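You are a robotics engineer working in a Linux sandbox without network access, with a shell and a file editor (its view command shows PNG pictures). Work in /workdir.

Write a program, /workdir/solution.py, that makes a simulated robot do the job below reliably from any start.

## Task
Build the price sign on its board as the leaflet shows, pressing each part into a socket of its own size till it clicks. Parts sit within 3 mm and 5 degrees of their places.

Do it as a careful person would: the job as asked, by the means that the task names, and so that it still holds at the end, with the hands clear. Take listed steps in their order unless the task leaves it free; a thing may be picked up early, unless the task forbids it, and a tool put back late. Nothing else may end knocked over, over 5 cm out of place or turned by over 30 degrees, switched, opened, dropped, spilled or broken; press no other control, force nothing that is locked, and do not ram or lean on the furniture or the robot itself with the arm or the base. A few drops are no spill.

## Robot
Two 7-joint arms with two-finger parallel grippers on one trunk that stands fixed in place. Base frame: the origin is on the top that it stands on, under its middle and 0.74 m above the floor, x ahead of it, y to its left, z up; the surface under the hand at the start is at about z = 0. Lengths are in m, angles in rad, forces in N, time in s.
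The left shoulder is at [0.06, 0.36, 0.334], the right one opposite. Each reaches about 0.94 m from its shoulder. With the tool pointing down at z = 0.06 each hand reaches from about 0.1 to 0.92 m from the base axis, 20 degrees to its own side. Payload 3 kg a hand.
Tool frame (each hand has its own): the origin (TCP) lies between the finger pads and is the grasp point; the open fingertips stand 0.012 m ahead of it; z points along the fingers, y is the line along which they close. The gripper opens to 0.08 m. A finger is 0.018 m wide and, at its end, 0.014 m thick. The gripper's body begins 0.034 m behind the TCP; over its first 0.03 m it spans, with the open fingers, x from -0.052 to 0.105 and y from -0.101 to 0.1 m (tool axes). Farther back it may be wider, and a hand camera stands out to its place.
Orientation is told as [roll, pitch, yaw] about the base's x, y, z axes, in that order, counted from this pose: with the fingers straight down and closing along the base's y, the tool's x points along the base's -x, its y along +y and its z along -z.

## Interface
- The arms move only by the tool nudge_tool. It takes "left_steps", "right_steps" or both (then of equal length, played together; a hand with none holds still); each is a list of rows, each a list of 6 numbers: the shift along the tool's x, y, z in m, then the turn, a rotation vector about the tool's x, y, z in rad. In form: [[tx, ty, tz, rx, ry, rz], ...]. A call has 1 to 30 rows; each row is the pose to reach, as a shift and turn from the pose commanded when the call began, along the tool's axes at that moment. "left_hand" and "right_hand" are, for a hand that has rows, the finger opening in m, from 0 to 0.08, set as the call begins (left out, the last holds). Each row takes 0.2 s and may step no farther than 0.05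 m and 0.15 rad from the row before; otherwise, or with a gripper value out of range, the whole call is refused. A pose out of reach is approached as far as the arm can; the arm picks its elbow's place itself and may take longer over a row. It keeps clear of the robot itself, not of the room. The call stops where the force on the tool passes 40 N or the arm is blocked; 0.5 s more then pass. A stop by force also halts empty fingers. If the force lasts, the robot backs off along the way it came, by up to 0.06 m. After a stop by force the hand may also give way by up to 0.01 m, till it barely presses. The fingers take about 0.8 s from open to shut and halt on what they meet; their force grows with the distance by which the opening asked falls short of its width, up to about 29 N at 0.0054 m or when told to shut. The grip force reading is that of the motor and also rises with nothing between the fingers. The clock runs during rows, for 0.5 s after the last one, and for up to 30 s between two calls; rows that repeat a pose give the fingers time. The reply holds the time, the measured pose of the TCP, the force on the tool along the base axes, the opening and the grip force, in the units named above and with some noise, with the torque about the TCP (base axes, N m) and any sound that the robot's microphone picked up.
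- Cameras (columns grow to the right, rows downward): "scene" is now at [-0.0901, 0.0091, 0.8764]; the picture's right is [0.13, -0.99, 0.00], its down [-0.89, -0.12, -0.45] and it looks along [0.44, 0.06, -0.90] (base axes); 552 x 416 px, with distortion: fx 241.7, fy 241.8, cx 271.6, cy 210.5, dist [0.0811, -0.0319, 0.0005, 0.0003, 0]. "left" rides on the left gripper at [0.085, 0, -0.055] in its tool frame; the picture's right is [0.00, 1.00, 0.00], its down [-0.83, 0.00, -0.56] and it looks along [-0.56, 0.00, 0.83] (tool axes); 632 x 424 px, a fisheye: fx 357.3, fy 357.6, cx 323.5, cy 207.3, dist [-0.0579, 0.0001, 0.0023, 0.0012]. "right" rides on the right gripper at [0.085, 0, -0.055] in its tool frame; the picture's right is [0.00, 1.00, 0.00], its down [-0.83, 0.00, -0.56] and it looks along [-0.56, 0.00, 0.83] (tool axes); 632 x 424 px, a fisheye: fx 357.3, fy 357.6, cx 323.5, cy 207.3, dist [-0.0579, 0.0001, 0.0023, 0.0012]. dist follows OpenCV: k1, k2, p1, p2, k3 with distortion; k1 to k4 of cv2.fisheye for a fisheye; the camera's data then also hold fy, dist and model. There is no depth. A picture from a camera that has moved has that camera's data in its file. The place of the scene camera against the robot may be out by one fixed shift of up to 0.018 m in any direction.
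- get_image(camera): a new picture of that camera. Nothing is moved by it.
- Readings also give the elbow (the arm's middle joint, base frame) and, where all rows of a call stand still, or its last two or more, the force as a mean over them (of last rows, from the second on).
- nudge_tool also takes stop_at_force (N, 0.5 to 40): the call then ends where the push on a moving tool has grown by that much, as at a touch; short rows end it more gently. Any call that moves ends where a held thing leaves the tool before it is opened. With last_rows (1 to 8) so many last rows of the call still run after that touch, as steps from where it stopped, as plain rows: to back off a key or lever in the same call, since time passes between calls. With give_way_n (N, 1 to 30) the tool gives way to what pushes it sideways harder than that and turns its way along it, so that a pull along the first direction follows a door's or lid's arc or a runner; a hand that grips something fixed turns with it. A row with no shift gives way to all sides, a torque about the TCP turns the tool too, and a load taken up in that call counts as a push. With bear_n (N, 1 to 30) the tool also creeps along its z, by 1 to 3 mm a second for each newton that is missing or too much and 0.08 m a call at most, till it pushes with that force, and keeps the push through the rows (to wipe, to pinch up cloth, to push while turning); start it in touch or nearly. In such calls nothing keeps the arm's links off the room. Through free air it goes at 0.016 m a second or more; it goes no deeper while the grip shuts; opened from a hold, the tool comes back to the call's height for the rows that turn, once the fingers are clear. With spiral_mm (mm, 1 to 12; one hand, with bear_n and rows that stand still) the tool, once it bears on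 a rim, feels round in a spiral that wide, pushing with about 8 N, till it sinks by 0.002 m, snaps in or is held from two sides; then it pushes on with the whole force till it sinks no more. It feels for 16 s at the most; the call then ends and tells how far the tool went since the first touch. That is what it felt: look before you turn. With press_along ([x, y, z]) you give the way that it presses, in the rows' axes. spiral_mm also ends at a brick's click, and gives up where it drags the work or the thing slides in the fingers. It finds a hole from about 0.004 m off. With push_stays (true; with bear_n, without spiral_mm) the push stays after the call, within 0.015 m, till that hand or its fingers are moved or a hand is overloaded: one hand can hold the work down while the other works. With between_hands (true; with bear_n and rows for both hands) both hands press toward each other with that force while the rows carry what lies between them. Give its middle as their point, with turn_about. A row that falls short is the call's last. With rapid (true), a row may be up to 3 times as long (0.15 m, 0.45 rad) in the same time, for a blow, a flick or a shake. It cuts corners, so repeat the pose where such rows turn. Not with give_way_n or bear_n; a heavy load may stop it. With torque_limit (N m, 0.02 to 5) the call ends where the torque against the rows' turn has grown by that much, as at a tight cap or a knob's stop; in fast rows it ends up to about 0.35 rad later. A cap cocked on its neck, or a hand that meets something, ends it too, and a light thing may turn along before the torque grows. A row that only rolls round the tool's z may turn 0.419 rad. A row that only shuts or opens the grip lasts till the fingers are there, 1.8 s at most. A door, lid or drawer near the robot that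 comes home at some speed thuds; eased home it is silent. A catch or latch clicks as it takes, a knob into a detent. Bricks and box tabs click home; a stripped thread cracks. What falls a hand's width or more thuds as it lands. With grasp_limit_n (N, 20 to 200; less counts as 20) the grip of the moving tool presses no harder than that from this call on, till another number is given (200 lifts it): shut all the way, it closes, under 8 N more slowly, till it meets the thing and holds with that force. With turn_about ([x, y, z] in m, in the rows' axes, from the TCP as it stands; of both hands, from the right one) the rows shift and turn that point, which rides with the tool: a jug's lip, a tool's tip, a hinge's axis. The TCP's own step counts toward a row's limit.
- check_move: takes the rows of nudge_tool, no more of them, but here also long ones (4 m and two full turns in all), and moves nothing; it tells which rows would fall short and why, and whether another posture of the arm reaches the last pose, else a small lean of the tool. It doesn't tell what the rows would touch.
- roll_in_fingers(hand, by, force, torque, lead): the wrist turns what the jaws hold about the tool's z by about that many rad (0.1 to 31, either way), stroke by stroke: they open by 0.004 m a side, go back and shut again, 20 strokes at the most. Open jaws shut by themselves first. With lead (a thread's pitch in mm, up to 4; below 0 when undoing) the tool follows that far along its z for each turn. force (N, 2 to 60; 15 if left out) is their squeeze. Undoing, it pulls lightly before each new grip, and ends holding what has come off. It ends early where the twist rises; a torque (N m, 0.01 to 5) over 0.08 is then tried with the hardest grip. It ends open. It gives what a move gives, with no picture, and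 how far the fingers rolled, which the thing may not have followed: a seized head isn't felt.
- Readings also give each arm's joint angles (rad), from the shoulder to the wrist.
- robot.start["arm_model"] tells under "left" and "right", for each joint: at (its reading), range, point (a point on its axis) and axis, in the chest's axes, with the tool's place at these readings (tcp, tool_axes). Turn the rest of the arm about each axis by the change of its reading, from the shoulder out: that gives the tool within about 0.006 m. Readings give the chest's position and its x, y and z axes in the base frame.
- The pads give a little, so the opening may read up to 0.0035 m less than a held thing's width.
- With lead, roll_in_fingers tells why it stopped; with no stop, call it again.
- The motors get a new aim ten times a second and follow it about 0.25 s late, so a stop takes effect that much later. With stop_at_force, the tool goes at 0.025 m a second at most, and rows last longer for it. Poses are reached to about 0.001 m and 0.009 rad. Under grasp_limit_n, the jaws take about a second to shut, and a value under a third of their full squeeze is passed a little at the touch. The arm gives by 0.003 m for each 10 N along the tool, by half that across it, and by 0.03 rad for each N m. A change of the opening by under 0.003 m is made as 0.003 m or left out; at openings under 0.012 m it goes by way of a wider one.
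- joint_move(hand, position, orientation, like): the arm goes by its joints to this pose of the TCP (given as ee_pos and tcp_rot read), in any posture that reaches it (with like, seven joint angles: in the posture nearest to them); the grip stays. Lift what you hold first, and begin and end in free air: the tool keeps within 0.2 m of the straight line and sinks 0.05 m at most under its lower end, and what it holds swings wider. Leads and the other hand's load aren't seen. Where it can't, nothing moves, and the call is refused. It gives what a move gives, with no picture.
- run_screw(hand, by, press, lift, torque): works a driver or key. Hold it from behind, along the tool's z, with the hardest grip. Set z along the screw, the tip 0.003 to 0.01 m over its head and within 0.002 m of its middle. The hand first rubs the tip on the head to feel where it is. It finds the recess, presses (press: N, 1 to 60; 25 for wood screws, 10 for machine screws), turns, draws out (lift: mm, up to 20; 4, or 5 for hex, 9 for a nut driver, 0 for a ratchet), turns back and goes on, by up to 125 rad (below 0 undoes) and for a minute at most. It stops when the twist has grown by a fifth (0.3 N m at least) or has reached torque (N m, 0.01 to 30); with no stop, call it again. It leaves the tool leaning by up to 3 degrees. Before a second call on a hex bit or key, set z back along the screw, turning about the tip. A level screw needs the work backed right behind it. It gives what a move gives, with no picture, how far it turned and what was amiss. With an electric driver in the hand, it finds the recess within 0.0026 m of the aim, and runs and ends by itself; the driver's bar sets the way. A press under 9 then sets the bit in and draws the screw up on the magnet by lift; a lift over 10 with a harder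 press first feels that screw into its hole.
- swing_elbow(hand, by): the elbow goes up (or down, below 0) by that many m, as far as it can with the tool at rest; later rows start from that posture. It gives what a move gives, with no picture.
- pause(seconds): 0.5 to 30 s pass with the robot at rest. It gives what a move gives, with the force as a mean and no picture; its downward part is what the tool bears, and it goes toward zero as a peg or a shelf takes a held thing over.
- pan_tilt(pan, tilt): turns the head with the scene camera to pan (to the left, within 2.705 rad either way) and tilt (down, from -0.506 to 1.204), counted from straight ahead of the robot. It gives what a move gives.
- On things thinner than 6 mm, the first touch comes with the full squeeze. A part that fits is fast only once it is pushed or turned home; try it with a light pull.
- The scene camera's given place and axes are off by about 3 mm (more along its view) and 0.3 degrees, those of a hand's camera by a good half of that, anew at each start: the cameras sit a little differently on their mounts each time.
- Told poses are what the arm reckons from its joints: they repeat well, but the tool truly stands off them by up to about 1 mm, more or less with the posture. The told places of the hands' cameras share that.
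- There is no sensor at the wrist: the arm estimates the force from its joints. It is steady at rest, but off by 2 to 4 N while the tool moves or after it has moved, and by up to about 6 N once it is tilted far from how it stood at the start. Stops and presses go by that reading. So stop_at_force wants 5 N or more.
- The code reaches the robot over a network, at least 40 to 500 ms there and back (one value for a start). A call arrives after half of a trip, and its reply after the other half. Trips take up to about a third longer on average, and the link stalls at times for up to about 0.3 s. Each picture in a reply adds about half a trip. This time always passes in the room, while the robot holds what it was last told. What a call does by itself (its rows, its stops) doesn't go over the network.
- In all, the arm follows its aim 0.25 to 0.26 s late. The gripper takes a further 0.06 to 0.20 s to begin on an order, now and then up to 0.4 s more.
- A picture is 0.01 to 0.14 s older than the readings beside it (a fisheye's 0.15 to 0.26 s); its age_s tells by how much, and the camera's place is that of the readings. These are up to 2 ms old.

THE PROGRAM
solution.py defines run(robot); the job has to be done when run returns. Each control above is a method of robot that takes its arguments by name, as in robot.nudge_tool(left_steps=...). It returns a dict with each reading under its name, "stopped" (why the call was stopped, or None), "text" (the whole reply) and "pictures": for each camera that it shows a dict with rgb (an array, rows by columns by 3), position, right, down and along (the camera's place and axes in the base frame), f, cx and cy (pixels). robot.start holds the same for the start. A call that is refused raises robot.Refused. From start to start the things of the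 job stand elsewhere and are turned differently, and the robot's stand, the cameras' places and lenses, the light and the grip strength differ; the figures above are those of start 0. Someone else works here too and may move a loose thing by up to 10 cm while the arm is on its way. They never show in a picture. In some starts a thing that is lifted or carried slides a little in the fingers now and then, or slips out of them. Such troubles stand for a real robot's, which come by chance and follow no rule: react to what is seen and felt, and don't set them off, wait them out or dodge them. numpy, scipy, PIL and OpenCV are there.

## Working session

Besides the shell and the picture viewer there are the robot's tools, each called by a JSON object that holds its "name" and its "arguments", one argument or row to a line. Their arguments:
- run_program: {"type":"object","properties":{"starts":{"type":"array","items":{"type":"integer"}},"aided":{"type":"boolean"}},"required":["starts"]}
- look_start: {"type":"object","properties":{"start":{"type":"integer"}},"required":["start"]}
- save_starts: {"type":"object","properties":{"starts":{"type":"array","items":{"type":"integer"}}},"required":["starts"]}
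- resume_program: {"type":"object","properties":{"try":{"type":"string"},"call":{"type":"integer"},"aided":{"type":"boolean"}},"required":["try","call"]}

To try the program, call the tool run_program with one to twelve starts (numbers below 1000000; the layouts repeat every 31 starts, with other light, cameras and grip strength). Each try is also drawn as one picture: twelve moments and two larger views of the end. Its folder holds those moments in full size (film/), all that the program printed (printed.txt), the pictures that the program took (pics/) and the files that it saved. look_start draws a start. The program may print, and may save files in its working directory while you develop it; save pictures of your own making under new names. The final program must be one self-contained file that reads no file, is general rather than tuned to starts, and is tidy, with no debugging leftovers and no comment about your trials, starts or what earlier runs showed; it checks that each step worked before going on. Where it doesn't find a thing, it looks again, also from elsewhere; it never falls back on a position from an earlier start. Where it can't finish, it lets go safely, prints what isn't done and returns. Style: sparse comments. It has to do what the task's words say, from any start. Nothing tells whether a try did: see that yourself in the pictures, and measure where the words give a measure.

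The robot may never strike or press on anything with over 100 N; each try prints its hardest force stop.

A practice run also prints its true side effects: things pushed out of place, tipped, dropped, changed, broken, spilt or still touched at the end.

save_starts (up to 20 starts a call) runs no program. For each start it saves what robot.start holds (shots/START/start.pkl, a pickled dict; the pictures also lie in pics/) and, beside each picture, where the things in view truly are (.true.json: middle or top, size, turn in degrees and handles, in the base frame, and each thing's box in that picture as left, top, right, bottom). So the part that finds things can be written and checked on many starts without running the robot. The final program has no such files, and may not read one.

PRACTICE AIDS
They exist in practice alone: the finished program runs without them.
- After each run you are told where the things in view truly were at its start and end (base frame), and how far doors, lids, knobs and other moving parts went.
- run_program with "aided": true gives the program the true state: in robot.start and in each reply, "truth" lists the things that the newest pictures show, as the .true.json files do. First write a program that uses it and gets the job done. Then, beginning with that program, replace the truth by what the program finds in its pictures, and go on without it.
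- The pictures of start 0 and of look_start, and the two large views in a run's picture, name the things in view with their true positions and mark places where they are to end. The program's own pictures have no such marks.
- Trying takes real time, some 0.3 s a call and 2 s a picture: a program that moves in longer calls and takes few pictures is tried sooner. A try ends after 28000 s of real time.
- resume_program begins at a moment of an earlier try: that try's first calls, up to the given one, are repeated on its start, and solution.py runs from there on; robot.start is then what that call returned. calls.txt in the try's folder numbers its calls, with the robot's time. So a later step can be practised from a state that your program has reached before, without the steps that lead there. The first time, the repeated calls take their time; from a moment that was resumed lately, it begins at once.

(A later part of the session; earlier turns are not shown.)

```bash
cd /workdir; cat src/e_arm.py src/f_plan.py src/g_hand.py
```

```text
# ---------------------------------------------------------------- kinematics

DH = ((0, 0.333, 0), (0, 0, -1), (0, 0.316, 1), (0.0825, 0, 1), (-0.0825, 0.384, -1), (0, 0, 1), (0.088, 0, 1))
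TOOL = 0.207
# Balls that cover the right arm (the left is its mirror image), as (frame, x, y, z, radius); frame 0 is the base, 8 the tool.
BALLS = np.array([
    (0, 0, 0, 0.03, 0.08), (0, 0, 0, 0.1, 0.072), (0, -0.08, 0, 0.03, 0.1),
    (1, 0, 0, -0.17, 0.064), (1, 0, -0.015, -0.11, 0.064), (1, 0, -0.05, -0.05, 0.06), (1, 0, -0.075, 0, 0.062),
    (2, 0, 0, 0, 0.064), (2, 0, 0, 0.075, 0.062), (2, 0, -0.06, 0.045, 0.06), (2, 0, -0.12, 0.01, 0.063),
    (2, 0, -0.18, 0, 0.062), (3, 0, 0, -0.08, 0.06), (3, 0.04, 0.03, -0.04, 0.056), (3, 0.0825, 0.06, 0, 0.058),
    (4, 0, 0, 0, 0.058), (4, 0, 0, 0.06, 0.058), (4, -0.04, 0.04, 0.03, 0.056), (4, -0.0825, 0.09, 0, 0.062),
    (5, 0, 0, -0.23, 0.062), (5, 0, 0.04, -0.18, 0.054), (5, 0, 0.075, -0.125, 0.04), (5, 0, 0.085, -0.07, 0.04),
    (5, 0, 0.075, 0, 0.06), (6, 0, 0, 0, 0.056), (6, 0.088, 0.035, 0, 0.054), (6, 0.088, -0.015, 0, 0.054),
    (7, 0, 0, 0.075, 0.052), (7, 0, 0.055, 0.082, 0.04),
    *[(8, 0, y, -0.066, 0.042) for y in (-0.072, -0.036, 0, 0.036, 0.072)],
    (8, -0.036, 0, -0.05, 0.026), (8, 0.055, 0, -0.075, 0.02), (8, 0.087, 0, -0.056, 0.027),
    (8, 0, -0.045, -0.02, 0.026), (8, 0, 0.045, -0.02, 0.026), (8, 0, -0.04, 0, 0.02), (8, 0, 0.04, 0, 0.02),
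    (8, 0, 0, 0, 0.022)])
FRAME, RADIUS = BALLS[:, 0].astype(int), BALLS[:, 4]
IN_HAND = FRAME == 8
OWN_PAIRS = np.array([(i, j) for i, j in itertools.combinations(range(len(BALLS)), 2)
                      if IN_HAND[j] <= FRAME[i] <= 2 and FRAME[j] >= 5 and BALLS[j, 3] > -0.15 and BALLS[i, 2] > -0.15
                      or FRAME[i] in (3, 4, 5) and FRAME[j] == 8 and BALLS[i, 2:4].tolist() != [0.075, 0]]).T


def joint_turn(i, q):
    c, s, k = np.cos(q), np.sin(q), DH[i][2]
    R = np.zeros(np.shape(q) + (3, 3))
    R[..., 0, 0], R[..., 0, 1] = c, -s
    if k == 0:
        R[..., 1, 0], R[..., 1, 1], R[..., 2, 2] = s, c, 1
    else:
        R[..., 2, 0], R[..., 2, 1], R[..., 1, 2] = k * s, k * c, -k
    return R


class Chain:
    """One arm's geometry."""

    def __init__(self, side):
        self.side, self.sign = side, 1 if side == 'left' else -1
        self.base = np.array([0.06, 0.36 * self.sign, 0.001])
        self.low = np.array([-2.862, -1.727, -2.862, -3.036, -2.862, 0.018, -2.862 + self.sign * np.pi / 4])
        self.high = np.array([2.862, 1.727, 2.862, -0.105, 2.862, 3.717, 2.862 + self.sign * np.pi / 4])
        mirror = np.where(np.isin(FRAME, (2, 4, 6))[:, None], [1, 1, -self.sign], [1, -self.sign, 1])
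        self.centres = BALLS[:, 1:4] * mirror

    def convert(self, q):
        """From told joint angles to the model's, and back."""
        s = -self.sign
        return np.asarray(q) * [s, 1, s, -1, s, -1, s] + [0, 0, 0, 0, 0, np.pi, 0]

    def frames(self, Q):
        Q = np.atleast_2d(Q)
        P, R = [np.tile(self.base, (len(Q), 1))], [np.tile(np.eye(3), (len(Q), 1, 1))]
        for i, (a, d, _) in enumerate(DH):
            R.append(R[-1] @ joint_turn(i, Q[:, i]))
            P.append(P[-1] + a * R[-2][:, :, 0] + d * R[-1][:, :, 2])
        return np.stack(P + [P[-1] + TOOL * R[-1][:, :, 2]], 1), np.stack(R + [R[-1] * [-1, -1, 1]], 1)

    def tool(self, q):
        P, R = self.frames(q)
        return pose(P[0, 8], R[0, 8])

    def balls(self, Q):
        P, R = self.frames(Q)
        return P[:, FRAME] + np.einsum('nbij,bj->nbi', R[:, FRAME], self.centres)

    def margin(self, Q):
        return np.minimum(Q - self.low, self.high - Q).min(-1)

    def solve(self, T, count=90):
        """The postures that reach a tool pose, sampled along the last joint."""
        q7 = np.linspace(self.low[6], self.high[6], count)
        R6 = (T[:3, :3] * [-1, -1, 1]) @ joint_turn(6, q7).transpose(0, 2, 1)
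        v = self.base + [0, 0, 0.333] - (T[:3, 3] - TOOL * T[:3, 2] - 0.088 * R6[:, :, 0])
        a, b, bend = np.hypot(0.316, 0.0825), np.hypot(0.384, 0.0825), np.arctan2(0.0825, [0.316, 0.384]).sum()
        v6, out = np.einsum('nji,nj->ni', R6, v), []
        with np.errstate(invalid='ignore', divide='ignore'):
            q4 = np.arccos((a * a + b * b - (v * v).sum(1)) / (2 * a * b)) - np.pi - bend
            wx = 0.0825 - 0.0825 * np.cos(q4) - 0.316 * np.sin(q4)
            wz = -0.384 + 0.0825 * np.sin(q4) - 0.316 * np.cos(q4)
            s5 = np.arcsin(v6[:, 2] / wx)
            for q5 in (s5, np.where(s5 > 0, np.pi, -np.pi) - s5):
                q6 = (np.arctan2(wz, wx * np.cos(q5)) - np.arctan2(v6[:, 1], v6[:, 0]) + 1) % (2 * np.pi) - 1
                R = R6 @ (joint_turn(3, q4) @ joint_turn(4, q5) @ joint_turn(5, q6)).transpose(0, 2, 1)
                out += [np.c_[np.arctan2(s * R[:, 1, 2], s * R[:, 0, 2]), s * np.arccos(np.clip(R[:, 2, 2], -1, 1)),
                              np.arctan2(s * R[:, 2, 1], -s * R[:, 2, 0]), q4, q5, q6, q7] for s in (1, -1)]
        Q = np.vstack(out)
        return Q[self.margin(Q) > 0]

    def follow(self, Q, T):
        """The postures near these that reach a pose close by; not a number where there is none."""
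        for _ in range(5):
            P, R = self.frames(Q)
            axes = R[:, 1:8, :, 2]
            J = np.concatenate([np.cross(axes, P[:, 8:] - P[:, 1:8]), axes], 2)
            miss = np.c_[T[:3, 3] - P[:, 8], np.cross(R[:, 8], T[:3, :3], axis=-2).sum(2) / 2]
            Q = Q + (J @ np.linalg.solve(J.transpose(0, 2, 1) @ J + 1e-4 * np.eye(6), miss[..., None]))[..., 0]
        return np.where(abs(miss).max(1, keepdims=True) < MM, Q, np.nan)


def own_gap(B):
    i, j = OWN_PAIRS
    return (np.linalg.norm(B[:, i] - B[:, j], axis=2) - RADIUS[i] - RADIUS[j]).min(1)


def gaps_between(P, radius, balls):
    """For each set of balls in P, the least gap to these others, given as rows of x, y, z, radius."""
    d = (cdist(P.reshape(-1, 3), balls[:, :3]) - balls[:, 3]).min(1)
    return (d.reshape(P.shape[:2]) - radius).min(1)


# ---------------------------------------------------------------- keeping clear

def skin(opening, load=None):
    """Small balls on the hand's surface, as rows of x, y, z, radius in the tool frame. Each radius holds a margin."""
    rows = [(s * x, y, z, 16) for x, z in ((13, -46), (20, -62), (20, -88)) for s in (-1, 1) for y in np.linspace(-90, 90, 8)]
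    rows += [(-46, y, z, 10) for y in (-7, 7) for z in (-52, -60)] + [(50, 0, -76, 14)]
    rows += [(x, y, z, 11) for y in (-9, 9) for x, z in ((90, -47), (97, -60), (82, -65), (79, -55))]
    tip = [(x, y, 10.5, 3) for x in (-7.5, 0, 7.5) for y in (1.5, 7, 12.5)] + [(x, y, z, 3.5) for x in (-7.5, 7.5) for y, z in (
        (1.5, 3), (13, 3), (14, -5), (19, -13), (24.5, -22))]
    rows += [(x, s * (opening / MM / 2 + y), z, r) for s in (-1, 1) for x, y, z, r in tip]
    rows = np.array(rows) * MM
    return rows if load is None else np.vstack([rows, np.c_[load, np.full(len(load), 2 * MM)]])


class Clutter:
    """The table and the convex things on it, each shrunk by the give."""

    def __init__(self, solids, floor=0.0, give=0.0):
        self.groups, self.floor = [], floor
        for group in ([s for s in solids if s.V[:, 2].max() < 0.07], [s for s in solids if s.V[:, 2].max() >= 0.07]):
            if group:
                n = max(len(s.d) for s in group)
                planes = np.float32([np.resize(np.c_[s.N, s.d + give], (n, 4)) for s in group]).transpose(2, 1, 0)
                self.groups.append((planes.reshape(4, -1), n, max(s.V[:, 2].max() for s in group)))

    def gap(self, P, radius):
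        """The least gap for each set of balls."""
        gap = P[..., 2] - radius - self.floor
        for planes, n, top in self.groups:
            near = P[..., 2] - radius < top + 0.03
            d = (np.float32(P[near]) @ planes[:3] + planes[3]).reshape(-1, n, planes.shape[1] // n).max(1).min(1)
            gap[near] = np.minimum(gap[near], d - np.broadcast_to(radius, near.shape)[near])
        return gap.min(-1)

    def hand_gap(self, poses, balls):
        poses = np.asarray(poses)
        return self.gap(balls[:, :3] @ poses[:, :3, :3].transpose(0, 2, 1) + poses[:, None, :3, 3], balls[:, 3])


def line(A, B, step=6 * MM):
    move = untwist(inv(A) @ B)
    n = int(max(np.linalg.norm(move[:3]) / step, np.linalg.norm(move[3:]) / 0.1)) + 1
    return [A @ twist(move * i / n) for i in range(n + 1)]


Body = namedtuple('Body', 'links hand')


def body(chain, q, hand):
    return Body(np.c_[chain.balls(q)[0], RADIUS][~IN_HAND], np.c_[apply(chain.tool(q), hand[:, :3]), hand[:, 3]])


def link_slack(chain, Q, clutter, other):
    """Clearance beyond the wanted margins: of the links from things, and of the arm from itself and the other."""
    B, links = chain.balls(Q), (FRAME > 1) & ~IN_HAND
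    slack = np.minimum(own_gap(B) - 0.018, clutter.gap(B[:, links], RADIUS[links]) - 0.02)
    if other is not None:
        slack = np.minimum(slack, gaps_between(B[:, FRAME > 1], RADIUS[FRAME > 1], other.links) - 0.02)
        slack = np.minimum(slack, gaps_between(B[:, links], RADIUS[links], other.hand) - 0.02)
    return slack


def slack(chain, Q, clutter, hand, other):
    P, R = chain.frames(Q)
    H = hand[:, :3] @ R[:, 8].transpose(0, 2, 1) + P[:, 8:]
    gap = clutter.gap(H, hand[:, 3])
    near = np.linalg.norm(P[:, 8] - other.hand[:, :3].mean(0), axis=1) < 0.3
    if near.any():
        gap[near] = np.minimum(gap[near], gaps_between(H[near], hand[:, 3], other.hand))
    return np.minimum(link_slack(chain, Q, clutter, other), gap - 0.015)


def effort(A, B):
    d = abs(np.asarray(A) - B)
    return d.max(-1) + 0.25 * np.linalg.norm(d, axis=-1)


def route(chain, a, b, room, tries):
    """Postures leading from a to b on straight lines in joint space, or None. room(Q) is the slack."""
    ends = np.array([a, b])
    at_ends = np.minimum(room(ends), 0.005) - 0.002

    def free(Q):
        need = (at_ends + 0.025 * np.linalg.norm(Q[:, None] - ends, axis=2)).min(1)
        return room(Q) > np.minimum(need, 0)

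    def clear(p, q):
        Q = np.linspace(p, q, int(abs(q - p).max() / 0.025) + 3)
        return free(Q[::6]).all() and free(Q).all()

    if clear(a, b):
        return [b]
    rng = np.random.default_rng(tries)
    V = a + rng.uniform(0, 1, (tries, 1)) * (b - a) + rng.normal(0, 1, (tries, 7)) * rng.uniform(0.1, 0.9, (tries, 1))
    V = V[chain.margin(V) > 0.06]
    V = V[room(V) > 0.005] if len(V) else V
    after_a, before_b = [], []
    for v in V[np.argsort(effort(V, a) + effort(V, b))]:
        first, second = clear(a, v), clear(v, b)
        if first and second:
            return [v, b]
        after_a += [v] * int(first)
        before_b += [v] * int(second)
    pairs = sorted(itertools.product(after_a, before_b), key=lambda p: effort(a, p[0]) + effort(*p) + effort(p[1], b))
    return next(([u, v, b] for u, v in pairs[:tries // 3] if clear(u, v)), None)


def legs(chain, a, b):
    """Split a move so that the tool neither strays nor sinks more than the robot allows."""
    P = chain.frames(np.linspace(a, b, 21))[0][:, 8]
    strays = np.linalg.norm(P - np.linspace(P[0], P[-1], 21), axis=1).max()
    if strays < 0.16 and min(P[0, 2], P[-1, 2]) - P[:, 2].min() < 0.035:
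        return [b]
    return legs(chain, a, (a + b) / 2) + legs(chain, (a + b) / 2, b)


def strain(chain, Q):
    """How awkward these postures are."""
    return 0.1 / np.maximum(chain.margin(Q), 0.01) + 0.12 * (Q[:, 2] ** 2 + Q[:, 4] ** 2) + 3 * np.maximum(Q[:, 3] + 1, 0)


def postures(chain, poses, clutter, other):
    """Postures at the first pose from which the arm can slide through the others, with their costs."""
    Q = chain.solve(poses[0])
    cost, now = np.zeros(len(Q)), Q
    for i, T in enumerate(poses):
        now = chain.follow(now, T) if i else now
        keep = (chain.margin(now) > 0.06) & (now[:, 3] < -0.55) & (abs(now - Q).max(1) < 0.7)
        Q, now, cost = Q[keep], now[keep], cost[keep]
        if not len(Q):
            break
        room = link_slack(chain, now, clutter, other)
        cost = np.maximum(cost, strain(chain, now) + 25 * np.maximum(0.02 - room, 0))
        Q, now, cost = (x[room > -0.008] for x in (Q, now, cost))
    return Q, cost


# ---------------------------------------------------------------- moving an arm

class Trouble(Exception):
    """A step didn't work. The second argument, if any, is the place to look at next."""


class Dropped(Trouble):
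    pass


Held = namedtuple('Held', 'kind T grip')


class Arm:
    def __init__(self, robot, side):
        self.robot, self.side, self.chain = robot, side, Chain(side)
        self.load, self.other, self.mount, self.calibrated = None, None, LENS, False
        self.clicked, self.snags = False, []
        self.read(robot.start)

    def read(self, reply):
        s = self.side
        self.T = pose(reply[s + '_ee_pos'], Rotation.from_euler('xyz', reply[s + '_tcp_rot']).as_matrix() @ DOWN)
        self.q = self.chain.convert(reply[s + '_joint angles'])
        self.opening = reply[s + '_gripper_width']

    def call(self, name, **arguments):
        reply = getattr(self.robot, name)(**arguments)
        self.clicked |= any(word in str(reply.get('heard')) for word in ('snap', 'click'))
        for arm in (self, self.other):
            arm.read(reply)
        for arm in (self, self.other):
            told = f'({arm.side} hand): the held thing left' in str(reply['stopped'])
            if arm.load is not None and (told or arm.opening < arm.load.grip.width / 2):
                kind, arm.load = arm.load.kind, None
                raise Dropped(f'the {kind.name} slipped out', arm.T[:3, 3] * [1, 1, 0])
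        return reply

    @property
    def held_at(self):
        return self.T @ self.load.T

    def body(self):
        return body(self.chain, self.q, self.skin())

    def stump(self):
        """The pieces of this arm that cannot get out of the way."""
        column = [(0, 0, z, radius) for z, radius in ((0.165, 0.064), (0.225, 0.07), (0.29, 0.085), (0.333, 0.09))]
        return Body(np.vstack([BALLS[FRAME == 0, 1:], column]) + [*self.chain.base, 0], np.array([[0, 0, 9.0, 0]]))

    def skin(self):
        return skin(self.opening, None if self.load is None else apply(self.load.T, self.load.kind.shape.V))

    def slide(self, *poses, speed=0.12, **how):
        """Move the tool on straight lines through these poses; tells whether it got there."""
        path = [self.T]
        for T in poses:
            path += line(path[-1], T, 0.2 * speed)[1:]
        for i in range(1, len(path), 30):
            if self.rows([untwist(inv(self.T) @ T).tolist() for T in path[i:i + 30]], **how)['stopped']:
                return False
        return apart(self.T, path[-1]) < 2.5 * MM and turned(self.T, path[-1]) < 0.04

    def rows(self, rows, **how):
        return self.call('nudge_tool', **{self.side + '_steps': rows}, **how)

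    def still(self, count, **how):
        return self.rows([[0.0] * 6] * count, **how)

    def jaws(self, opening):
        if abs(opening - self.opening) > 1.5 * MM:
            self.still(3, **{self.side + '_hand': float(min(opening, 0.08))})

    def grasp(self, width):
        """Shut the fingers; tells whether they met a thing of this width."""
        self.still(5, **{self.side + '_hand': 0.0})
        for _ in range(2):
            if self.opening > width + 2 * MM:
                self.still(3)
        return max(width - 4 * MM, width / 2) < self.opening < width + 2 * MM

    def bear(self, force, **how):
        self.still(3, bear_n=force, press_along=(-self.T[2, :3]).tolist(), **how)

    def release(self, opening):
        self.load = None
        self.jaws(opening)

    def rise(self, by):
        return self.slide(shifted(self.T, UP * by))

    def joint_move(self, q):
        T = self.chain.tool(q)
        return self.call('joint_move', hand=self.side, position=T[:3, 3].tolist(), like=self.chain.convert(q).tolist(),
                         orientation=Rotation.from_matrix(T[:3, :3] @ DOWN).as_euler('xyz').tolist())

    def swing(self, q, halvings=3):
        """Go straight to a posture, in shorter steps if the robot refuses, and back again if it meets something."""
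        start = self.q
        try:
            if not self.joint_move(q)['stopped']:
                return True
            halvings = 0
            self.joint_move(start)
        except self.robot.Refused:
            pass
        return halvings > 0 and abs(q - start).max() > 0.2 and all(self.swing(v, halvings - 1) for v in ((start + q) / 2, q))

    def travel(self, Q, cost, clutter, fence):
        """Go to the cheapest of these postures to which there is a way; returns its index, or None.
        A load stays within the fence if it can."""
        other, hand = self.other.body(), self.skin()
        cost = cost + effort(Q, self.q) + 99 * (link_slack(self.chain, Q, clutter, other) < -0.012)

        def room(V):
            return slack(self.chain, V, clutter, hand, other)

        def fenced(goal):
            limit = min(fence(self.chain.frames([self.q, goal])[0][:, 8]).min() - 0.02, 0)
            return lambda V: np.minimum(room(V), fence(self.chain.frames(V)[0][:, 8]) - limit)

        for attempt in range(5):
            if cost.min() > 90:
                break
            best, tries = cost.argmin(), 200 + 100 * attempt
            path = self.load and route(self.chain, self.q, Q[best], fenced(Q[best]), 2 * tries) or route(self.chain, self.q, Q[best], room, tries)
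            if path and all(self.swing(q) for via in path for q in legs(self.chain, self.q, via)):
                return best
            cost = cost + 1.5 * (effort(Q, Q[best]) < 0.6)
            self.snags += [self.chain.tool(Q[best])] * (attempt == 0)
        return None

    def view(self):
        other = self.other
        solids = [s.moved(self.T) for s in fingers(self.opening) + PALM]
        solids += [s.moved(other.T) for s in fingers(other.opening) + PALM + STALK]
        balls = np.vstack([self.body().links[FRAME[~IN_HAND] < 6], other.body().links])
        view = View(self.robot.get_image(camera=self.side)['pictures'][self.side], self.T @ self.mount, solids, balls)
        if not self.calibrated and self.opening > 0.079:
            self.calibrate(view)
        return view

    def calibrate(self, view):
        """Find where the camera sits from the open finger pads in its picture."""
        guesses = [self.T @ pose(np.array([0.83, 0, 0.56]) * k * MM) for k in (-2, 0, 2)]
        best = max((fit(view, OPEN_PADS, T, [2 * MM] * 3 + [1e-3] * 3, reaches=(12, 8, 5, 3, 2, 2)) for T in guesses),
                   key=lambda f: f.score)
        if best.score > 0.75:
            self.mount, self.calibrated = inv(best.T) @ view.T, True
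            view.T = self.T @ self.mount
```

```bash
cd /workdir; ls runs | tail -30; ls runs/025_start9; cat dev/logged.py dev/debug.py dev/show.py; grep -n "found no way there" runs/025_start9/log.txt | head -8 | cut -c1-400
```

```text
020_start20
020_start21
020_start23
020_start24
020_start26
020_start27
020_start29
020_start30
021_start11
022_start12
022_start16
022_start26
022_start5
022_start7
022_start9
023_start16
024_start12
024_start17
024_start26
024_start28
024_start30
024_start5
025_start0
025_start11
025_start12
025_start13
025_start22
025_start25
025_start28
025_start9
calls.txt
film
film.png
log.txt
pics
printed.txt
solution.py
v0004_look.pkl
v0006_look.pkl
v0008_look.pkl
v0010_look.pkl
v0013_look.pkl
v0015_look.pkl
v0017_look.pkl
v0019_look.pkl
v0022_come_over.pkl
v0031_hand_over.pkl
v0039_sight.pkl
v0042_sight.pkl
v0047_confirm.pkl
v0051_come_over.pkl
v0060_hand_over.pkl
v0070_sight.pkl
v0073_sight.pkl
v0078_confirm.pkl
v0082_come_over.pkl
v0093_set_down.pkl
v0097_come_over.pkl
v0107_hand_over.pkl
v0116_sight.pkl
v0119_sight.pkl
v0124_confirm.pkl
v0129_come_over.pkl
v0139_hand_over.pkl
v0146_sight.pkl
v0149_sight.pkl
v0154_confirm.pkl
v0160_come_over.pkl
v0175_hand_over.pkl
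v0183_sight.pkl
v0186_sight.pkl
v0191_confirm.pkl
v0196_come_over.pkl
v0206_set_down.pkl
v0209_come_over.pkl
v0219_hand_over.pkl
v0229_sight.pkl
v0232_sight.pkl
v0237_confirm.pkl
v0239_shift_board.pkl
v0252_look.pkl
v0255_come_over.pkl
v0265_set_down.pkl
v0268_come_over.pkl
v0279_hand_over.pkl
v0288_sight.pkl
v0291_sight.pkl
v0322_set_down.pkl
v0326_come_over.pkl
v0362_set_down.pkl
v0368_come_over.pkl
v0379_sight.pkl
v0382_sight.pkl
v0387_confirm.pkl
v0391_come_over.pkl
v0399_hand_over.pkl
v0415_look.pkl
v0417_look.pkl
v0419_look.pkl
v0421_look.pkl
v0423_look.pkl
v0434_set_down.pkl
v0438_come_over.pkl
v0448_hand_over.pkl
v0457_sight.pkl
v0460_sight.pkl
v0465_confirm.pkl
v0468_come_over.pkl
v0474_sight.pkl
v0477_sight.pkl
v0482_confirm.pkl
v0488_come_over.pkl
v0496_hand_over.pkl
v0504_sight.pkl
v0507_sight.pkl
v0512_confirm.pkl
v0518_come_over.pkl
v0528_hand_over.pkl
v0536_sight.pkl
v0539_sight.pkl
v0544_confirm.pkl
v0550_come_over.pkl
v0560_hand_over.pkl
v0569_sight.pkl
v0572_sight.pkl
v0577_confirm.pkl
v0581_come_over.pkl
v0592_set_down.pkl
v0599_come_over.pkl
v0608_hand_over.pkl
v0618_sight.pkl
v0621_sight.pkl
v0626_confirm.pkl
v0632_come_over.pkl
v0642_set_down.pkl
v0646_come_over.pkl
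v0656_hand_over.pkl
v0666_sight.pkl
v0669_sight.pkl
v0674_confirm.pkl
v0682_come_over.pkl
v0696_look.pkl
v0701_come_over.pkl
v0707_sight.pkl
v0710_sight.pkl
v0715_confirm.pkl
v0722_come_over.pkl
v0733_hand_over.pkl
v0748_look.pkl
v0750_look.pkl
v0752_look.pkl
v0754_look.pkl
v0756_look.pkl
v0765_look.pkl
v0767_look.pkl
v0769_look.pkl
v0771_look.pkl
v0773_look.pkl
v0786_look.pkl
v0788_look.pkl
v0790_look.pkl
v0792_look.pkl
v0794_look.pkl
v0803_look.pkl
v0805_look.pkl
v0807_look.pkl
v0809_look.pkl
v0811_look.pkl
v0818_look.pkl
v0820_look.pkl
v0822_look.pkl
v0824_look.pkl
v0826_look.pkl
v0828_look.pkl
v0830_look.pkl
v0832_look.pkl
v0834_look.pkl
v0836_look.pkl
v0844_look.pkl
v0846_look.pkl
v0848_look.pkl
v0850_look.pkl
v0852_look.pkl
v0862_look.pkl
v0864_look.pkl
v0866_look.pkl
v0868_look.pkl
v0870_look.pkl
v0879_look.pkl
v0881_look.pkl
v0883_look.pkl
v0885_look.pkl
v0887_look.pkl
v0889_look.pkl
v0891_look.pkl
v0893_look.pkl
v0895_look.pkl
v0897_look.pkl
v0906_look.pkl
v0908_look.pkl
v0910_look.pkl
v0912_look.pkl
v0914_look.pkl
v0923_come_over.pkl
v0933_hand_over.pkl
v0943_inspect_load.pkl
v0950_look.pkl
v0952_come_over.pkl
v0962_hand_over.pkl
v0971_inspect_load.pkl
v0973_sight.pkl
v0976_sight.pkl
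v0981_confirm.pkl
v0986_come_over.pkl
v0995_set_down.pkl
v0999_come_over.pkl
v1008_hand_over.pkl
v1017_inspect_load.pkl
v1019_sight.pkl
v1022_sight.pkl
v1027_confirm.pkl


import pickle, time
np.set_printoptions(precision=2, suppress=True, linewidth=190)
class Logged:
    def __init__(s, robot):
        s.truth = None
        s.r, s.start, s.Refused, s.n, s.t0, s.log = robot, robot.start, robot.Refused, 0, time.time(), open('log.txt', 'w', buffering=1)
    def __getattr__(s, name):
        def call(**a):
            side = a.get('hand') or a.get('camera') or ('left' if 'left_steps' in a else 'right')
            brief = {k: (f'{len(v)} rows to {np.array(v[-1]) * 1e3}' if k.endswith('steps') else np.round(Chain(side).convert(v), 2).tolist() if k == 'like' else np.round(v, 4).tolist() if k in ('position', 'orientation') else v) for k, v in a.items()}
            try: o = getattr(s.r, name)(**a)
            except s.Refused as e:
                print('REFUSED', name, brief, e, file=s.log); raise
            s.n += 1
            if o.get('truth') is not None: s.truth = o['truth']
            ex = [l for l in o['text'].split('\n') if not l.startswith(('time', 'left_', 'right_', 'chest', 'head', 'left joints', 'right joints', 'taken', 'truth'))]
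            more = '' if 'time' not in o or side == 'scene' else f"t={o['time']:.1f} p={np.array(o[side + '_ee_pos']) * 1e3} q={Chain(side).convert(o[side + '_joint angles'])} F={o[side + '_force']} w={o[side + '_gripper_width']} g={o[side + '_finger_force']}"
            print(s.n, f'[{time.time() - s.t0:.0f}]', name, brief, '->', more, o['stopped'] or '', *ex, file=s.log)
            return o
        return call


import traceback
_view, _n = Arm.view, [0]
def LOG(*a): print('   #', *a, file=ROBOT.log)
def view(self):
    v = _view(self); tag = sys._getframe(1).f_code.co_name
    pickle.dump(dict(truth=ROBOT.truth, pic=v.pic, T=v.T, tool=self.T, side=self.side, q={a.side: a.q for a in (self, self.other)},
                     tools={a.side: a.T for a in (self, self.other)}, opening={a.side: a.opening for a in (self, self.other)},
                     load={a.side: a.load and (KINDS.index(a.load.kind), a.load.T) for a in (self, self.other)}, board=JOB.bench.board,
                     seated=[(KINDS.index(k), S) for k, S in JOB.bench.seated], leaflet=JOB.bench.leaflet, edge=JOB.bench.edge, loose=[(KINDS.index(p.kind), p.T, p.score) for p in JOB.bench.loose]), open(f'v{ROBOT.n:04d}_{tag}.pkl', 'wb'))
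    return v
import sys
Arm.view = view
def wrap(owner, name, show):
    f = getattr(owner, name) if not isinstance(owner, dict) else owner[name]
    def g(*a, **k):
        t = time.process_time()
        try: r = f(*a, **k)
        except Trouble as e:
            LOG(name, 'TROUBLE', e.args); raise
        s = show(r, *a, **k)
        if s is not None: LOG(name, f'({time.process_time() - t:.1f}s)', s)
        return r
    if isinstance(owner, dict): owner[name] = g
    else: setattr(owner, name, g)
def mm(T): return untwist(T) * 1e3
def pp(p): return f'{p.kind.name}/{p.kind.attitude(p.T)} {middle(p) * 1e3} {np.degrees(np.arctan2(p.T[1, 0], p.T[0, 0])):.0f} s={p.score:.2f}'
wrap(Bench, 'note', lambda r, *a, **k: '; '.join(pp(p) for p in r) + f' | loose {len(a[0].loose)} strays {len(a[0].strays)}')
wrap(Bench, 'find_board', lambda r, b, *a: f'{r} {None if b.board is None else mm(b.board)}')
wrap(Bench, 'fit_board', lambda r, b, v, T, *a, **k: None if 'reaches' in k else f'{r.score:.2f} n={r.count} {mm(inv(T) @ r.T)}')
wrap(globals(), 'locate', lambda r, v, kind, T, *a: f'{r.score:.2f} n={r.count} {mm(inv(T) @ r.T)}')
wrap(Job, 'choose', lambda r, *a: f'==== {r.arm.side} cost {r.cost:.2f} {pp(r.part)} spot {None if r.spot is None else mm(r.spot)}')
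wrap(Job, 'seating_grips', lambda r, j, arm, *a: f'{arm.side} {[round(float(g.cost), 2) for g in r[::2]]}' if sys._getframe(3).f_code.co_name == 'mount' or sys._getframe(2).f_code.co_name == 'mount' else None)
wrap(Job, 'roomier_board', lambda r, *a: f'{r}')
wrap(Job, 'shift_board', lambda r, j, *a: f'{r} {j.board_shift * 1e3}')
wrap(Job, 'rescue', lambda r, *a: 'done')
wrap(Job, 'set_down', lambda r, *a: 'done')
wrap(Job, 'hand_over', lambda r, *a: 'done')
wrap(Job, 'insert', lambda r, *a: 'done')
wrap(Job, 'pick', lambda r, *a: 'done')
wrap(Job, 'go', lambda r, *a: None)
wrap(Bench, 'find_fallen', lambda r, b, k, views, *a: f'{len(views)} views {r[0] and pp(r[0])} {r[0] and np.degrees(Rotation.from_matrix(r[0].T[:3, :3]).as_euler("ZYX"))} socket {r[1] is not None}')
wrap(Job, 'press_top', lambda r, *a: f'{r}')
wrap(Job, 'find_board_again', lambda r, *a: 'done')
wrap(Arm, 'bear', lambda r, a, *x, **k: f'clicked {a.clicked}')
wrap(Job, 'meetings', lambda r, *a: f'{r and r.cost.min()}')
wrap(Job, 'proud', lambda r, *a: f'{r if r is None else round(r * 1e3, 2)}')
wrap(Job, 'mount', lambda r, *a: 'ok')
wrap(Job, 'survey', lambda r, j: f'{[(a.calibrated, mm(inv(LENS) @ a.mount)) for a in j.arms]} leaflet {mm(j.bench.leaflet)} ' + str([len([p for p in j.bench.loose if p.kind is k]) for k in KINDS]))
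_init = Job.__init__
def init(self, robot):
    global JOB
    JOB = self; _init(self, robot)
Job.__init__ = init
_run = run
def run(robot):
    global ROBOT
    ROBOT = Logged(robot)
    try: _run(ROBOT)
    except Exception:
        traceback.print_exc(file=ROBOT.log); raise
import sys,re
f=sys.argv[1]; pat=sys.argv[2]; b=int(sys.argv[3]) if len(sys.argv)>3 else 0; a=int(sys.argv[4]) if len(sys.argv)>4 else 0
L=[re.sub(r' +',' ',re.sub(r'stops so far: \d+, the hardest at \d+ N','',l.rstrip())) for l in open(f'/workdir/runs/{f}/log.txt')]
L=[re.sub(r"'orientation': \[[^\]]*\]|'press_along': \[[^\]]*\]|'hand': |'position': |_tool",'',l) for l in L]
if re.fullmatch(r'\d+-\d+',pat):
    lo,hi=map(int,pat.split('-')); n=0
    for l in L:
        m=re.match(r'(\d+) \[',l); n=int(m[1]) if m else n
        if lo<=n<=hi: print(l[:420])
else:
    last=-9
    for i,l in enumerate(L):
        if re.search(pat,l):
            if i-b>last+1 and (a or b): print('--')
            for j in range(max(i-b,last+1),min(i+a+1,len(L))): print(L[j][:420]); last=j
43:REFUSED joint_move {'hand': 'left', 'position': [0.42, 0.3082, 0.1281], 'like': [-1.25, -1.31, 1.8, -2.73, 1.06, 2.33, 1.07], 'orientation': [0.0, -0.6708, -1.5708]} it found no way there; nothing moved
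91:REFUSED joint_move {'hand': 'left', 'position': [0.4147, 0.3063, 0.1281], 'like': [-1.53, -0.69, 2.01, -2.69, 2.27, 3.21, -0.79], 'orientation': [-0.0, -0.6708, -0.8708]} it found no way there; nothing moved
262:REFUSED joint_move {'hand': 'left', 'position': [0.3641, 0.2988, 0.1249], 'like': [-0.04, -0.06, 0.23, -2.89, 1.84, 3.31, 0.38], 'orientation': [0.3152, 0.0242, -2.0385]} it found no way there; nothing moved
265:REFUSED joint_move {'hand': 'left', 'position': [0.4349, 0.2474, 0.0791], 'like': [0.27, 0.17, -0.5, -2.7, 0.8, 2.78, 0.25], 'orientation': [0.1261, 0.1306, -1.2238]} it found no way there; nothing moved
432:REFUSED joint_move {'hand': 'left', 'position': [0.42, 0.1087, 0.1251], 'like': [1.19, 1.17, -1.13, -2.74, 0.57, 3.1, 1.27], 'orientation': [-0.0, -1.0208, -1.5708]} it found no way there; nothing moved
433:REFUSED joint_move {'hand': 'left', 'position': [0.4551, 0.1487, 0.1509], 'like': [1.15, 0.44, -1.47, -2.67, -0.12, 2.84, 0.54], 'orientation': [-0.397, -0.2904, -0.6513]} it found no way there; nothing moved
461:REFUSED joint_move {'hand': 'right', 'position': [0.1751, 0.2108, 0.0851], 'like': [1.54, 0.57, -0.25, -1.94, 0.54, 2.25, 0.66], 'orientation': [0.0022, 0.324, 0.2635]} it found no way there; nothing moved
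463:REFUSED joint_move {'hand': 'right', 'position': [0.1751, 0.2108, 0.0851], 'like': [1.54, 0.57, -0.25, -1.94, 0.54, 2.25, 0.66], 'orientation': [0.0022, 0.324, 0.2635]} it found no way there; nothing moved
```

```bash
cd /workdir; cat src/d_things.py src/d_world.py src/f_plan2.py
```

```text
# ---------------------------------------------------------------- the job's things
# A part's frame: origin under its black foot, x along its length, z up as it sits in its socket.

LYING, UPRIGHT, UPTURNED = range(3)
FOOT, RIM, BOARD = 6 * MM, 24 * MM, np.array([240, 195]) * MM


class Kind:
    def __init__(self, name, colour, size, foot, sockets, solids, waist=None):
        self.name, self.colour = name, colour
        self.length, self.width, self.height = np.array(size) * MM
        self.foot, self.finned = np.array(foot) * MM, waist is not None
        self.waist = waist * MM if self.finned else self.width
        self.shape = Shape([box(*foot, (0, 6), 'black')] + solids, MM)
        self.cloud = self.shape.surface(1600)
        self.sockets = [pose([x * MM, y * MM, -FOOT]) @ spin('z', np.radians(a)) for x, y, a in sockets]
        self.middle = np.array([0, 0, self.height / 2])
        self.turns = [spin('z', a) for a in np.arange(0, 6, np.pi / 2 if size[0] == size[1] else np.pi)]
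        lean = np.arctan2(self.width - self.waist, 2 * (self.height - 8.5 * MM))
        self.rests = [self.resting(spin('x', a)) for a in (np.pi / 2 + lean, 0, np.pi)[:2 if lean else 3]]
        self.blunt = len(self.shape.V) == 8 * len(self.shape.solids)

    def resting(self, T):
        """The same attitude, with the part on the ground and the middle of its main piece over the origin."""
        x, y, _ = apply(T, max(self.shape.solids, key=lambda s: np.ptp(s.V[:, 2])).V).mean(0)
        return shifted(T, [-x, -y, -apply(T, self.shape.V)[:, 2].min()])

    def attitude(self, T):
        return int(np.argmax([max(rest[2, :3] @ (T @ turn)[2, :3] for turn in self.turns) for rest in self.rests]))

    def put(self, T):
        """The pose at rest on the table that is nearest to this one."""
        rest = self.rests[self.attitude(T)]
        T = max((T @ turn for turn in self.turns), key=lambda S: rest[2, :3] @ S[2, :3])
        return aimed(apply(T, inv(rest)[:3, 3]) * [1, 1, 0], UP, T[:3, 0]) @ rest

    def like(self, T, other):
        """Of the poses that look the same as T, the one nearest to the other."""
        return min((T @ turn for turn in self.turns), key=lambda S: turned(S, other))


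def bar(name, colour, length, width, sockets):
    a, b = length / 2, width / 2
    head = prism([(a, 0), (a - b, b), (b - a, b), (-a, 0), (b - a, -b), (a - b, -b)], 'z', (6, 18), colour)
    return Kind(name, colour, (length, width, 18), (length - width - 2, width - 3), sockets, [head])


def digit(x, y, across, up):
    return ([(x, y + k * up, 0) for k in (-1, 0, 1)],
            [(x + i * across / 2, y + j * up / 2, 90) for i in (-1, 1) for j in (-1, 1)])


LARGE, SMALL = digit(-66, -14, 54, 68), digit(42, -29, 44, 54)
FIN = prism([(-38, 8.5), (-38, 30), (-28, 42), (28, 42), (38, 30), (38, 8.5)], 'y', (-2, 2), 'black')
# In the leaflet's order; sockets in mm and degrees from the board's middle.
KINDS = [bar('short red bar', 'red', 50, 14, LARGE[0]),
         bar('long red bar', 'red', 64, 14, LARGE[1]),
         bar('short green bar', 'green', 40, 12, SMALL[0]),
         bar('long green bar', 'green', 50, 12, SMALL[1]),
         Kind('blue driver', 'blue', (44, 18, 20), (36, 14), [(101, -27, 90)],
              [box(44, 18, (6, 18), 'blue'), box(32, 14, (18, 20), 'metal')]),
         Kind('yellow dot', 'yellow', (14, 14, 18), (10, 10), [(-8, -82, 0)], [box(14, 14, (6, 18), 'yellow')]),
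         Kind('visor', 'black', (76, 16, 42), (68, 12), [(-66, 84, 0), (42, 55, 0)],
              [box(76, 16, (6, 8.5), 'black'), FIN], waist=4)]


def rim_walls(kind, socket):
    for turn, (a, b) in zip(range(4), itertools.cycle([kind.foot / MM / 2 + 0.3, kind.foot[::-1] / MM / 2 + 0.3])):
        wall = prism([(a, 0), (a + 2, 0), (a + 2, 6), (a + 1.2, 6), (a, 4.8)], 'y', (-b - 2, b + 2), 'white')
        yield wall.moved(socket @ spin('z', turn * np.pi / 2))


# The board's frame lies at the top of its rims.
PLATE = box(*BOARD / MM, (-24, -6), 'board')
HANDLE = KINDS[3].sockets[1]
RIMS = [wall for kind in KINDS for socket in kind.sockets for wall in rim_walls(kind, socket)]

OCTAGON = np.array([(np.cos(a), np.sin(a)) for a in (np.arange(8) + 0.5) * np.pi / 4]) / np.cos(np.pi / 8)
MAST = [prism(OCTAGON * 51, 'z', (0, 66), 'hand'), box((-110, 74), 56, (84, 108), 'hand'),
        prism(OCTAGON * 17, 'z', (0, 900), 'hand').moved(pose([0, 0, 0.1]) @ spin('y', -0.24))]
CIRCLE = np.array([(np.cos(a), np.sin(a)) for a in np.arange(16) * np.pi / 8])
# Each arm's foot with its flange, and above it the room that the robot keeps its hands out of.
ARM_FEET = [solid.moved(pose([0.06, 0.36 * s, 0])) for s in (-1, 1) for solid in (
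    prism(CIRCLE * 76, 'z', (0, 80), 'hand'), prism([(-150, -75), (15, -94), (40, -65), (40, 65), (15, 94), (-150, 75)], 'z', (0, 20), 'hand'),
    prism(CIRCLE * 93 - [0, 5 * s], 'z', (48, 130), 'hand'))]
# The leaflet's frame lies in the middle of its lower edge, x pointing to its back.
STAND = [(-2, 0), (146, 266), (195, 266), (195, 0)]
SURROUNDS = [box((208, 900), 4000, (0, 2000), 'white'), box(1600, (720, 2000), (0, 100), 'white'),
             box(1600, (-2000, -720), (0, 100), 'white')]
UNSEEN = [box((330, 900), 4000, (0, 280), 'white'), box((-50, 900), 4000, (0, 120), 'white'),
          box((745, 900), 4000, (0, 2000), 'white')]

LENS = aimed([0.085, 0, -0.055], [-0.085, 0, 0.125], [0, 1, 0])
PAD_OUTLINE = np.array([(-9.25, -4.6), (10.0, -4.6), (9.85, 9.27), (-8, 9.27)])
OPEN_PADS = Shape([prism(PAD_OUTLINE * k, 'y', (s * a, s * b), colour) for s in (-1, 1)
                   for k, a, b, colour in ((1, 42.45, 48.65, 'pad'), (1.01, 39.95, 42.95, 'hand'))], 0.7 * MM)
PALM = [prism([(-24, -34), (24, -34), (32, -55), (32, -100), (-32, -100), (-32, -55)], 'y', (-101, 101), 'hand'),
        box((-52, -32), 28, (-66, -46), 'pad')]
STALK = [prism([(92, -38), (106, -59), (84, -74), (70, -53)], 'y', (-16, 16), 'pad'),
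         prism([(30, -92), (30, -80), (76, -58), (80, -70)], 'y', (-7, 7), 'pad')]


def fingers(opening):
    out = []
    for s in (-1, 1):
        for yz, x, colour in (([(0, -4.6), (8.7, -4.6), (8.7, 12), (0, 12)], 9, 'pad'),
                              ([(8.7, -4.6), (15, -4.6), (13.5, 12), (8.7, 12)], 9, 'hand'),
                              ([(6, -4.6), (15, -4.6), (26, -22), (26, -34), (10, -34)], 10.5, 'hand')):
            out.append(prism([(s * (opening / MM / 2 + y), z) for y, z in yz], 'x', (-x, x), colour))
    return out


# ---------------------------------------------------------------- what is known of the table

class Bench:
    def __init__(self):
        self.board, self.leaflet, self.edge, self.stands = None, None, None, []
        self.loose, self.strays, self.seated = [], [], []
        self.rims = Shape(RIMS, 2 * MM, above=-3 * MM)
        self.shape = self.rims

    def seat(self, kind, socket):
        self.seated.append((kind, socket))
        self.shape = self.rims.joined([(k.shape, S) for k, S in self.seated])

    def free_sockets(self, kind):
        return [S for S in kind.sockets if not any(S is other for _, other in self.seated)]

    def on_board(self, p, margin=0.0):
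        return beyond(apply(inv(self.board), p), BOARD) < margin

    def furniture(self):
        if self.leaflet is None:
            return MAST + ARM_FEET + UNSEEN
        return MAST + ARM_FEET + self.stands + [s.moved(pose(self.leaflet[:3, 3])) for s in SURROUNDS]

    def things(self, without=None):
        out = self.furniture() + self.strays + [s for p in self.loose if p is not without for s in p.kind.shape.at(p.T)]
        if self.leaflet is not None:
            out += [PLATE.moved(self.board)] + [s for k, S in self.seated for s in k.shape.at(self.board @ S)[1:]]
            out += [box(*k.foot / MM + 5, (0, 6), 'white').moved(self.board @ S) for k in KINDS for S in k.sockets]
        return out

    def scenery(self, doubted):
        """What a camera should see, but for the parts in doubt."""
        rims = [s.moved(self.board) for kind in KINDS for S in self.free_sockets(kind) for s in rim_walls(kind, S)]
        parts = [(k, self.board @ S) for k, S in self.seated] + [(p.kind, p.T) for p in self.loose if not doubted(p)]
        return MAST + ARM_FEET + self.stands + [PLATE.moved(self.board)] + rims + [s for k, T in parts for s in k.shape.at(T)]

    def clutter(self, without=None, give=0.0):
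        return Clutter(self.things(without), give=give)

    def low_things(self, without=None):
        return Clutter([s for s in self.things(without) if s.V[:, 2].min() < 0.02], floor=-1.0)

    def airspace(self):
        """The clutter for long moves, which pass over all low things, known or not."""
        out = [s for s in self.things() if s.V[:, 2].max() > 0.04] + [box(4000, 4000, (0, 28), 'white')]
        return Clutter(out + ([] if self.leaflet is None else [box(*BOARD / MM, (-24, 14), 'white').moved(self.board)]))

    def fit_board(self, view, T, others=(), slack=4 * MM, reaches=(10, 6, 4, 2, 2)):
        return fit(view, self.shape, T, [slack, slack, slack / 2, slack * 2, slack * 2, slack * 8], view.solids + list(others), reaches)

    def find_board(self, views, P):
        """Search these views for the board; tells whether it was found."""
        best = Fit(None, 0.6, 0, None)
        for guess in board_guesses(views, P, 1 - len(self.seated) / 18)[:3]:
            for view in sorted(views, key=lambda v: distance(v.eye, guess[:3, 3]))[:3]:
                for T in (guess, guess @ spin('z', np.pi)):
                    f = self.fit_board(view, T, reaches=(6, 4, 3, 2, 2))
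                    best = f if f.score > best.score and f.count > 250 else best
        if best.T is not None:
            self.board = aimed([*best.T[:2, 3], RIM], UP, best.T[:3, 0])
        return best.T is not None

    def note(self, view, centre, radius):
        """Bring the list of loose parts up to date about this point. Returns those seen."""
        hidden = MAST + self.stands + [box(*BOARD / MM + 2, (-24, 0), 'white').moved(self.board)]
        blobs = Blobs(view, centre, radius, hidden)
        close = np.linalg.norm(view.eye - centre) < 0.33
        found = [(colour, points, blobs.identify(colour, points, self.loose)) for colour, points in blobs]
        seen = [p for _, _, p in found if p is not None and p.score > 0.35 and self.is_ours(middle(p))]

        def in_sight(P):
            return distance(P.mean(0), centre) < radius - 0.01 and view.shows(P, hidden).all()

        def gone(old):
            there = any(c == old.kind.colour and distance(P.mean(0), middle(old)) < 0.02 for c, P, _ in found)
            return not there and in_sight(apply(old.T, old.kind.shape.V))

        self.loose = [old for old in self.loose if not gone(old)]
        for new in seen:
            self.add(new, 0.25 * close)
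        if view.eye[2] > 0.2:
            odd = [P for colour, P, p in found if len(P) > (400 if colour == 'black' else 100)]
            self.strays = [s for s in self.strays if not in_sight(s.V * [1, 1, 0])] + [heap(P) for P in odd]
        self.strays = [s for s in self.strays if all(distance(s.V.mean(0), middle(p)) > p.kind.length / 2 + 0.015 for p in self.loose)]
        return seen

    def find_fallen(self, kind, views, trust, rng):
        """The part that best explains what is amiss in these views, and the free socket that it stands in; each may be None."""
        scenery = self.scenery(lambda p: p.kind.colour == kind.colour and p.score <= trust)
        traces = [Trace(view, kind, scenery, self.is_ours) for view in views]
        part = best_fit(traces, scenery, rng)
        rate, socket = max(((rating(traces, (self.board @ S)[None])[0], S) for S in self.free_sockets(kind)), key=lambda r: r[0])
        return part, socket if part and rate > max(0.8 * part.score, 0.05) else None

    def behind(self, eye, P):
        """The share of these points that an eye sees against the dark board."""
        return np.isfinite(box(*BOARD / MM + 20, (-24, 12), 'board').moved(self.board).depth(eye, unit(P - eye))).mean()

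    def is_ours(self, P, margin=0.0):
        """Which points lie over the table; the margin keeps off its back and off the next station on the right."""
        x, y, _ = np.moveaxis(apply(inv(self.leaflet), P), -1, 0)
        return (P[..., 0] > 0) & (x < 0.25 - margin) & (y > margin - 0.57) & (y < self.edge - 0.012)

    def fence(self, P):
        """How far these points lie inside the room from which a part would fall within reach."""
        x, y, z = apply(inv(self.leaflet), P).T
        return np.min([-0.07 - x, P[:, 0] - 0.15, self.edge - 0.13 - y, y + 0.42, 0.25 - z], axis=0)

    def add(self, new, bonus=1.0):
        reach = max(0.02, 0.45 * new.kind.length * new.kind.finned)
        same = [old for old in self.loose if distance(middle(old), middle(new)) < (reach if old.kind.colour == new.kind.colour else 0.01)]
        if all(new.score + bonus >= old.score for old in same):
            self.forget(*same)
            self.loose.append(new)

    def forget(self, *parts):
        self.loose = [old for old in self.loose if not any(old is p for p in parts)]

    def stock(self, kind):
        """The likeliest loose parts of a kind, as many as are still wanted."""
        return sorted((p for p in self.loose if p.kind is kind), key=lambda p: -p.score)[:len(self.free_sockets(kind))]

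    def lacks(self, kind, trust):
        return sum(p.score > trust for p in self.stock(kind)) < len(self.free_sockets(kind))


def heap(points):
    """A low box about points that show something unknown."""
    corners = cv2.boxPoints(cv2.minAreaRect(np.float32(points[:, :2] / MM)))
    return prism(corners.round(1).astype(float), 'z', (0, 30), 'white')


# ---------------------------------------------------------------- grips
# G is the tool's pose in the part's frame.

Grip = namedtuple('Grip', 'G width gape cost')
Ways = namedtuple('Ways', 'Q cost tags')
HOVER, TIP_GAP, GIVE = 0.055, 2.5 * MM, 5 * MM
# Tilts of the hand, camera up, with the lift that each needs to keep the hand's body off the table.
LEANS = ((0, 0), (0.4, 0), (-0.4, 0), (0.75, 0), (0.93, 0), (1.0, 0.0045))


def dip(tilt):
    """How far the lowest corner of a tilted fingertip lies below the grasp point."""
    return 0.012 * np.cos(tilt) + 0.009 * abs(np.sin(tilt))


def head_grips(kind):
    """Grips from above that leave the foot free for its socket."""
    lowest = 0.0205 if kind.finned else 0.009
    sides = [(0, kind.waist, 0.0)] + [(np.pi / 2, kind.length, 0.3)] * int(kind.blunt and kind.length > kind.width)
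    return [Grip(aimed([0, 0, lowest + dip(tilt)], -UP, [1, 0, 0]) @ spin('z', yaw + half) @ spin('y', tilt),
                 width, max(width + 0.01, 0.02), cost + 4 * abs(tilt))
            for tilt in (0, 0.35, -0.35) for yaw, width, cost in sides for half in (0, np.pi)]


def foot_grips(kind, attitude):
    """Grips on the ends of the foot that leave the head free for the other hand."""
    if attitude == UPTURNED:
        poses = [(aimed([0, 0, -0.0075], UP, [0, 1, 0]) @ spin('z', half), 0) for half in (0, np.pi)]
    else:
        poses = [(aimed([0, dip(t) + TIP_GAP - kind.width / 2, 0.0045 - dip(np.pi / 2 - t)],
                        [0, -np.cos(t), np.sin(t)], [0, 0, -1]), 5 * t) for t in (0, 0.3)]
    return [Grip(G, kind.foot[0], min(kind.length + 0.008, 0.08), cost) for G, cost in poses]


def rim_grips():
    return [Grip(aimed([0, 0, TIP_GAP + dip(tilt)], -UP, [1, 0, 0]) @ spin('z', half) @ spin('y', tilt), 0.0136, 0.021, 4 * abs(tilt))
            for tilt in (0, 0.25, -0.25) for half in (0, np.pi)]


def plate_grips(part):
    """Grips on the strip of a lying visor's plate that stands above its fin."""
    if not part.kind.finned or abs(part.T[2, 1]) < 0.9:
        return []
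    side = spin('z', np.pi * (part.T[2, 1] < 0))
    return [Grip(side @ aimed([x, TIP_GAP + dip(tilt), 0.00425], [0, -1, 0], [1, 0, 0]) @ spin('z', half) @ spin('y', tilt),
                 0.0085, 0.021, abs(tilt) + 25 * abs(x)) for x in (0, 0.025, -0.025) for tilt, _ in LEANS for half in (0, np.pi)]


def pinches(part, clutter, raises=(0,), spares=(0.014, 0.008)):
    """Grips that do to shift a part however it lies, and on whose way the fingers meet nothing else."""
    kind, out = part.kind, []
    level = aimed(middle(part), UP, part.T[:3, 0] if abs(part.T[2, 0]) < 0.9 else part.T[:3, 1])
    P = apply(inv(level) @ part.T, kind.cloud[0])
    centre, size = (P.min(0) + P.max(0)) / 2, np.ptp(P, axis=0)
    for axis, off, skew, (tilt, lift), up in itertools.product((0, 1), (0, 0.2, -0.2, 0.36, -0.36), (0, 0.35, -0.35), LEANS, raises):
        if skew and not (axis and off):
            continue
        place = centre + off * size * np.eye(3)[1 - axis]
        under = P[abs(P - place)[:, 1 - axis] < 0.009, 2].min()
        for half in (0, np.pi):
            T = aimed([0, 0, 0], -UP, np.eye(3)[1 - axis]) @ spin('z', half + skew) @ spin('y', tilt)
            T[:3, 3] = [*(place - 0.006 * T[:3, 2])[:2], under + up + lift + dip(tilt) + TIP_GAP]
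            x, y, z = apply(inv(T), P).T
            swept, held = y[(abs(x) < 0.009) & (z < 0.012)], y[(abs(x) < 0.008) & (abs(z - 0.002) < 0.007)]
            if len(held) < 8 or np.ptp(swept) > min(np.ptp(held) + 0.005, 0.077):
                continue
            T, width = level @ T @ pose([0, (swept.min() + swept.max()) / 2, 0]), np.ptp(swept)
            if clutter.hand_gap([T], skin(width))[0] > -MM:
                cost = abs(tilt) + 3 * abs(off) + 3 * abs(skew) + 0.6 * (axis == 0) + 150 * lift + 1.8 * abs(up) / size[2]
                out += [Grip(inv(part.T) @ T, width * (1 - abs(skew) / 2), min(width + spare, 0.08), cost + 80 * (spares[0] - spare))
                        for spare in spares]
    return out


def parting(grip):
    """The opening with which the fingers let go among seated parts."""
    return max(grip.width + 0.006, 0.013)


def above(T):
    """The pose back along the tool from which it comes in."""
    return T @ pose([0, 0, -HOVER / max(-T[2, 2], 0.6)])


def gather(options):
    """Join (postures, costs, tag) triples."""
    options = [o for o in options if len(o[0])]
    if not options:
        return None
    return Ways(np.vstack([o[0] for o in options]), np.concatenate([o[1] for o in options]), [o[2] for o in options for _ in o[0]])


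def approach(arm, poses, opening, clutter):
    """Postures at the first pose from which the hand slides clear of all things through the others, with their costs."""
    def path(step):
        return poses[:1] + [T for A, B in zip(poses, poses[1:]) for T in line(A, B, step)[1:]]

    end, hand = poses[-1], skin(opening)
    if apart(end, pose(arm.chain.base)) > 0.95 or clutter.hand_gap(poses, hand).min() < 0 or clutter.hand_gap(path(0.012), hand).min() < 0:
        return np.zeros((0, 7)), np.zeros(0)
    Q, cost = postures(arm.chain, path(0.03), clutter, arm.other.stump())
    snags = sum(apart(poses[0], T) < 0.015 and turned(poses[0], T) < 0.2 for T in arm.snags)
    return Q, cost + 2.5 * max(-arm.chain.sign * end[1, 3], 0) + 3 * snags
```

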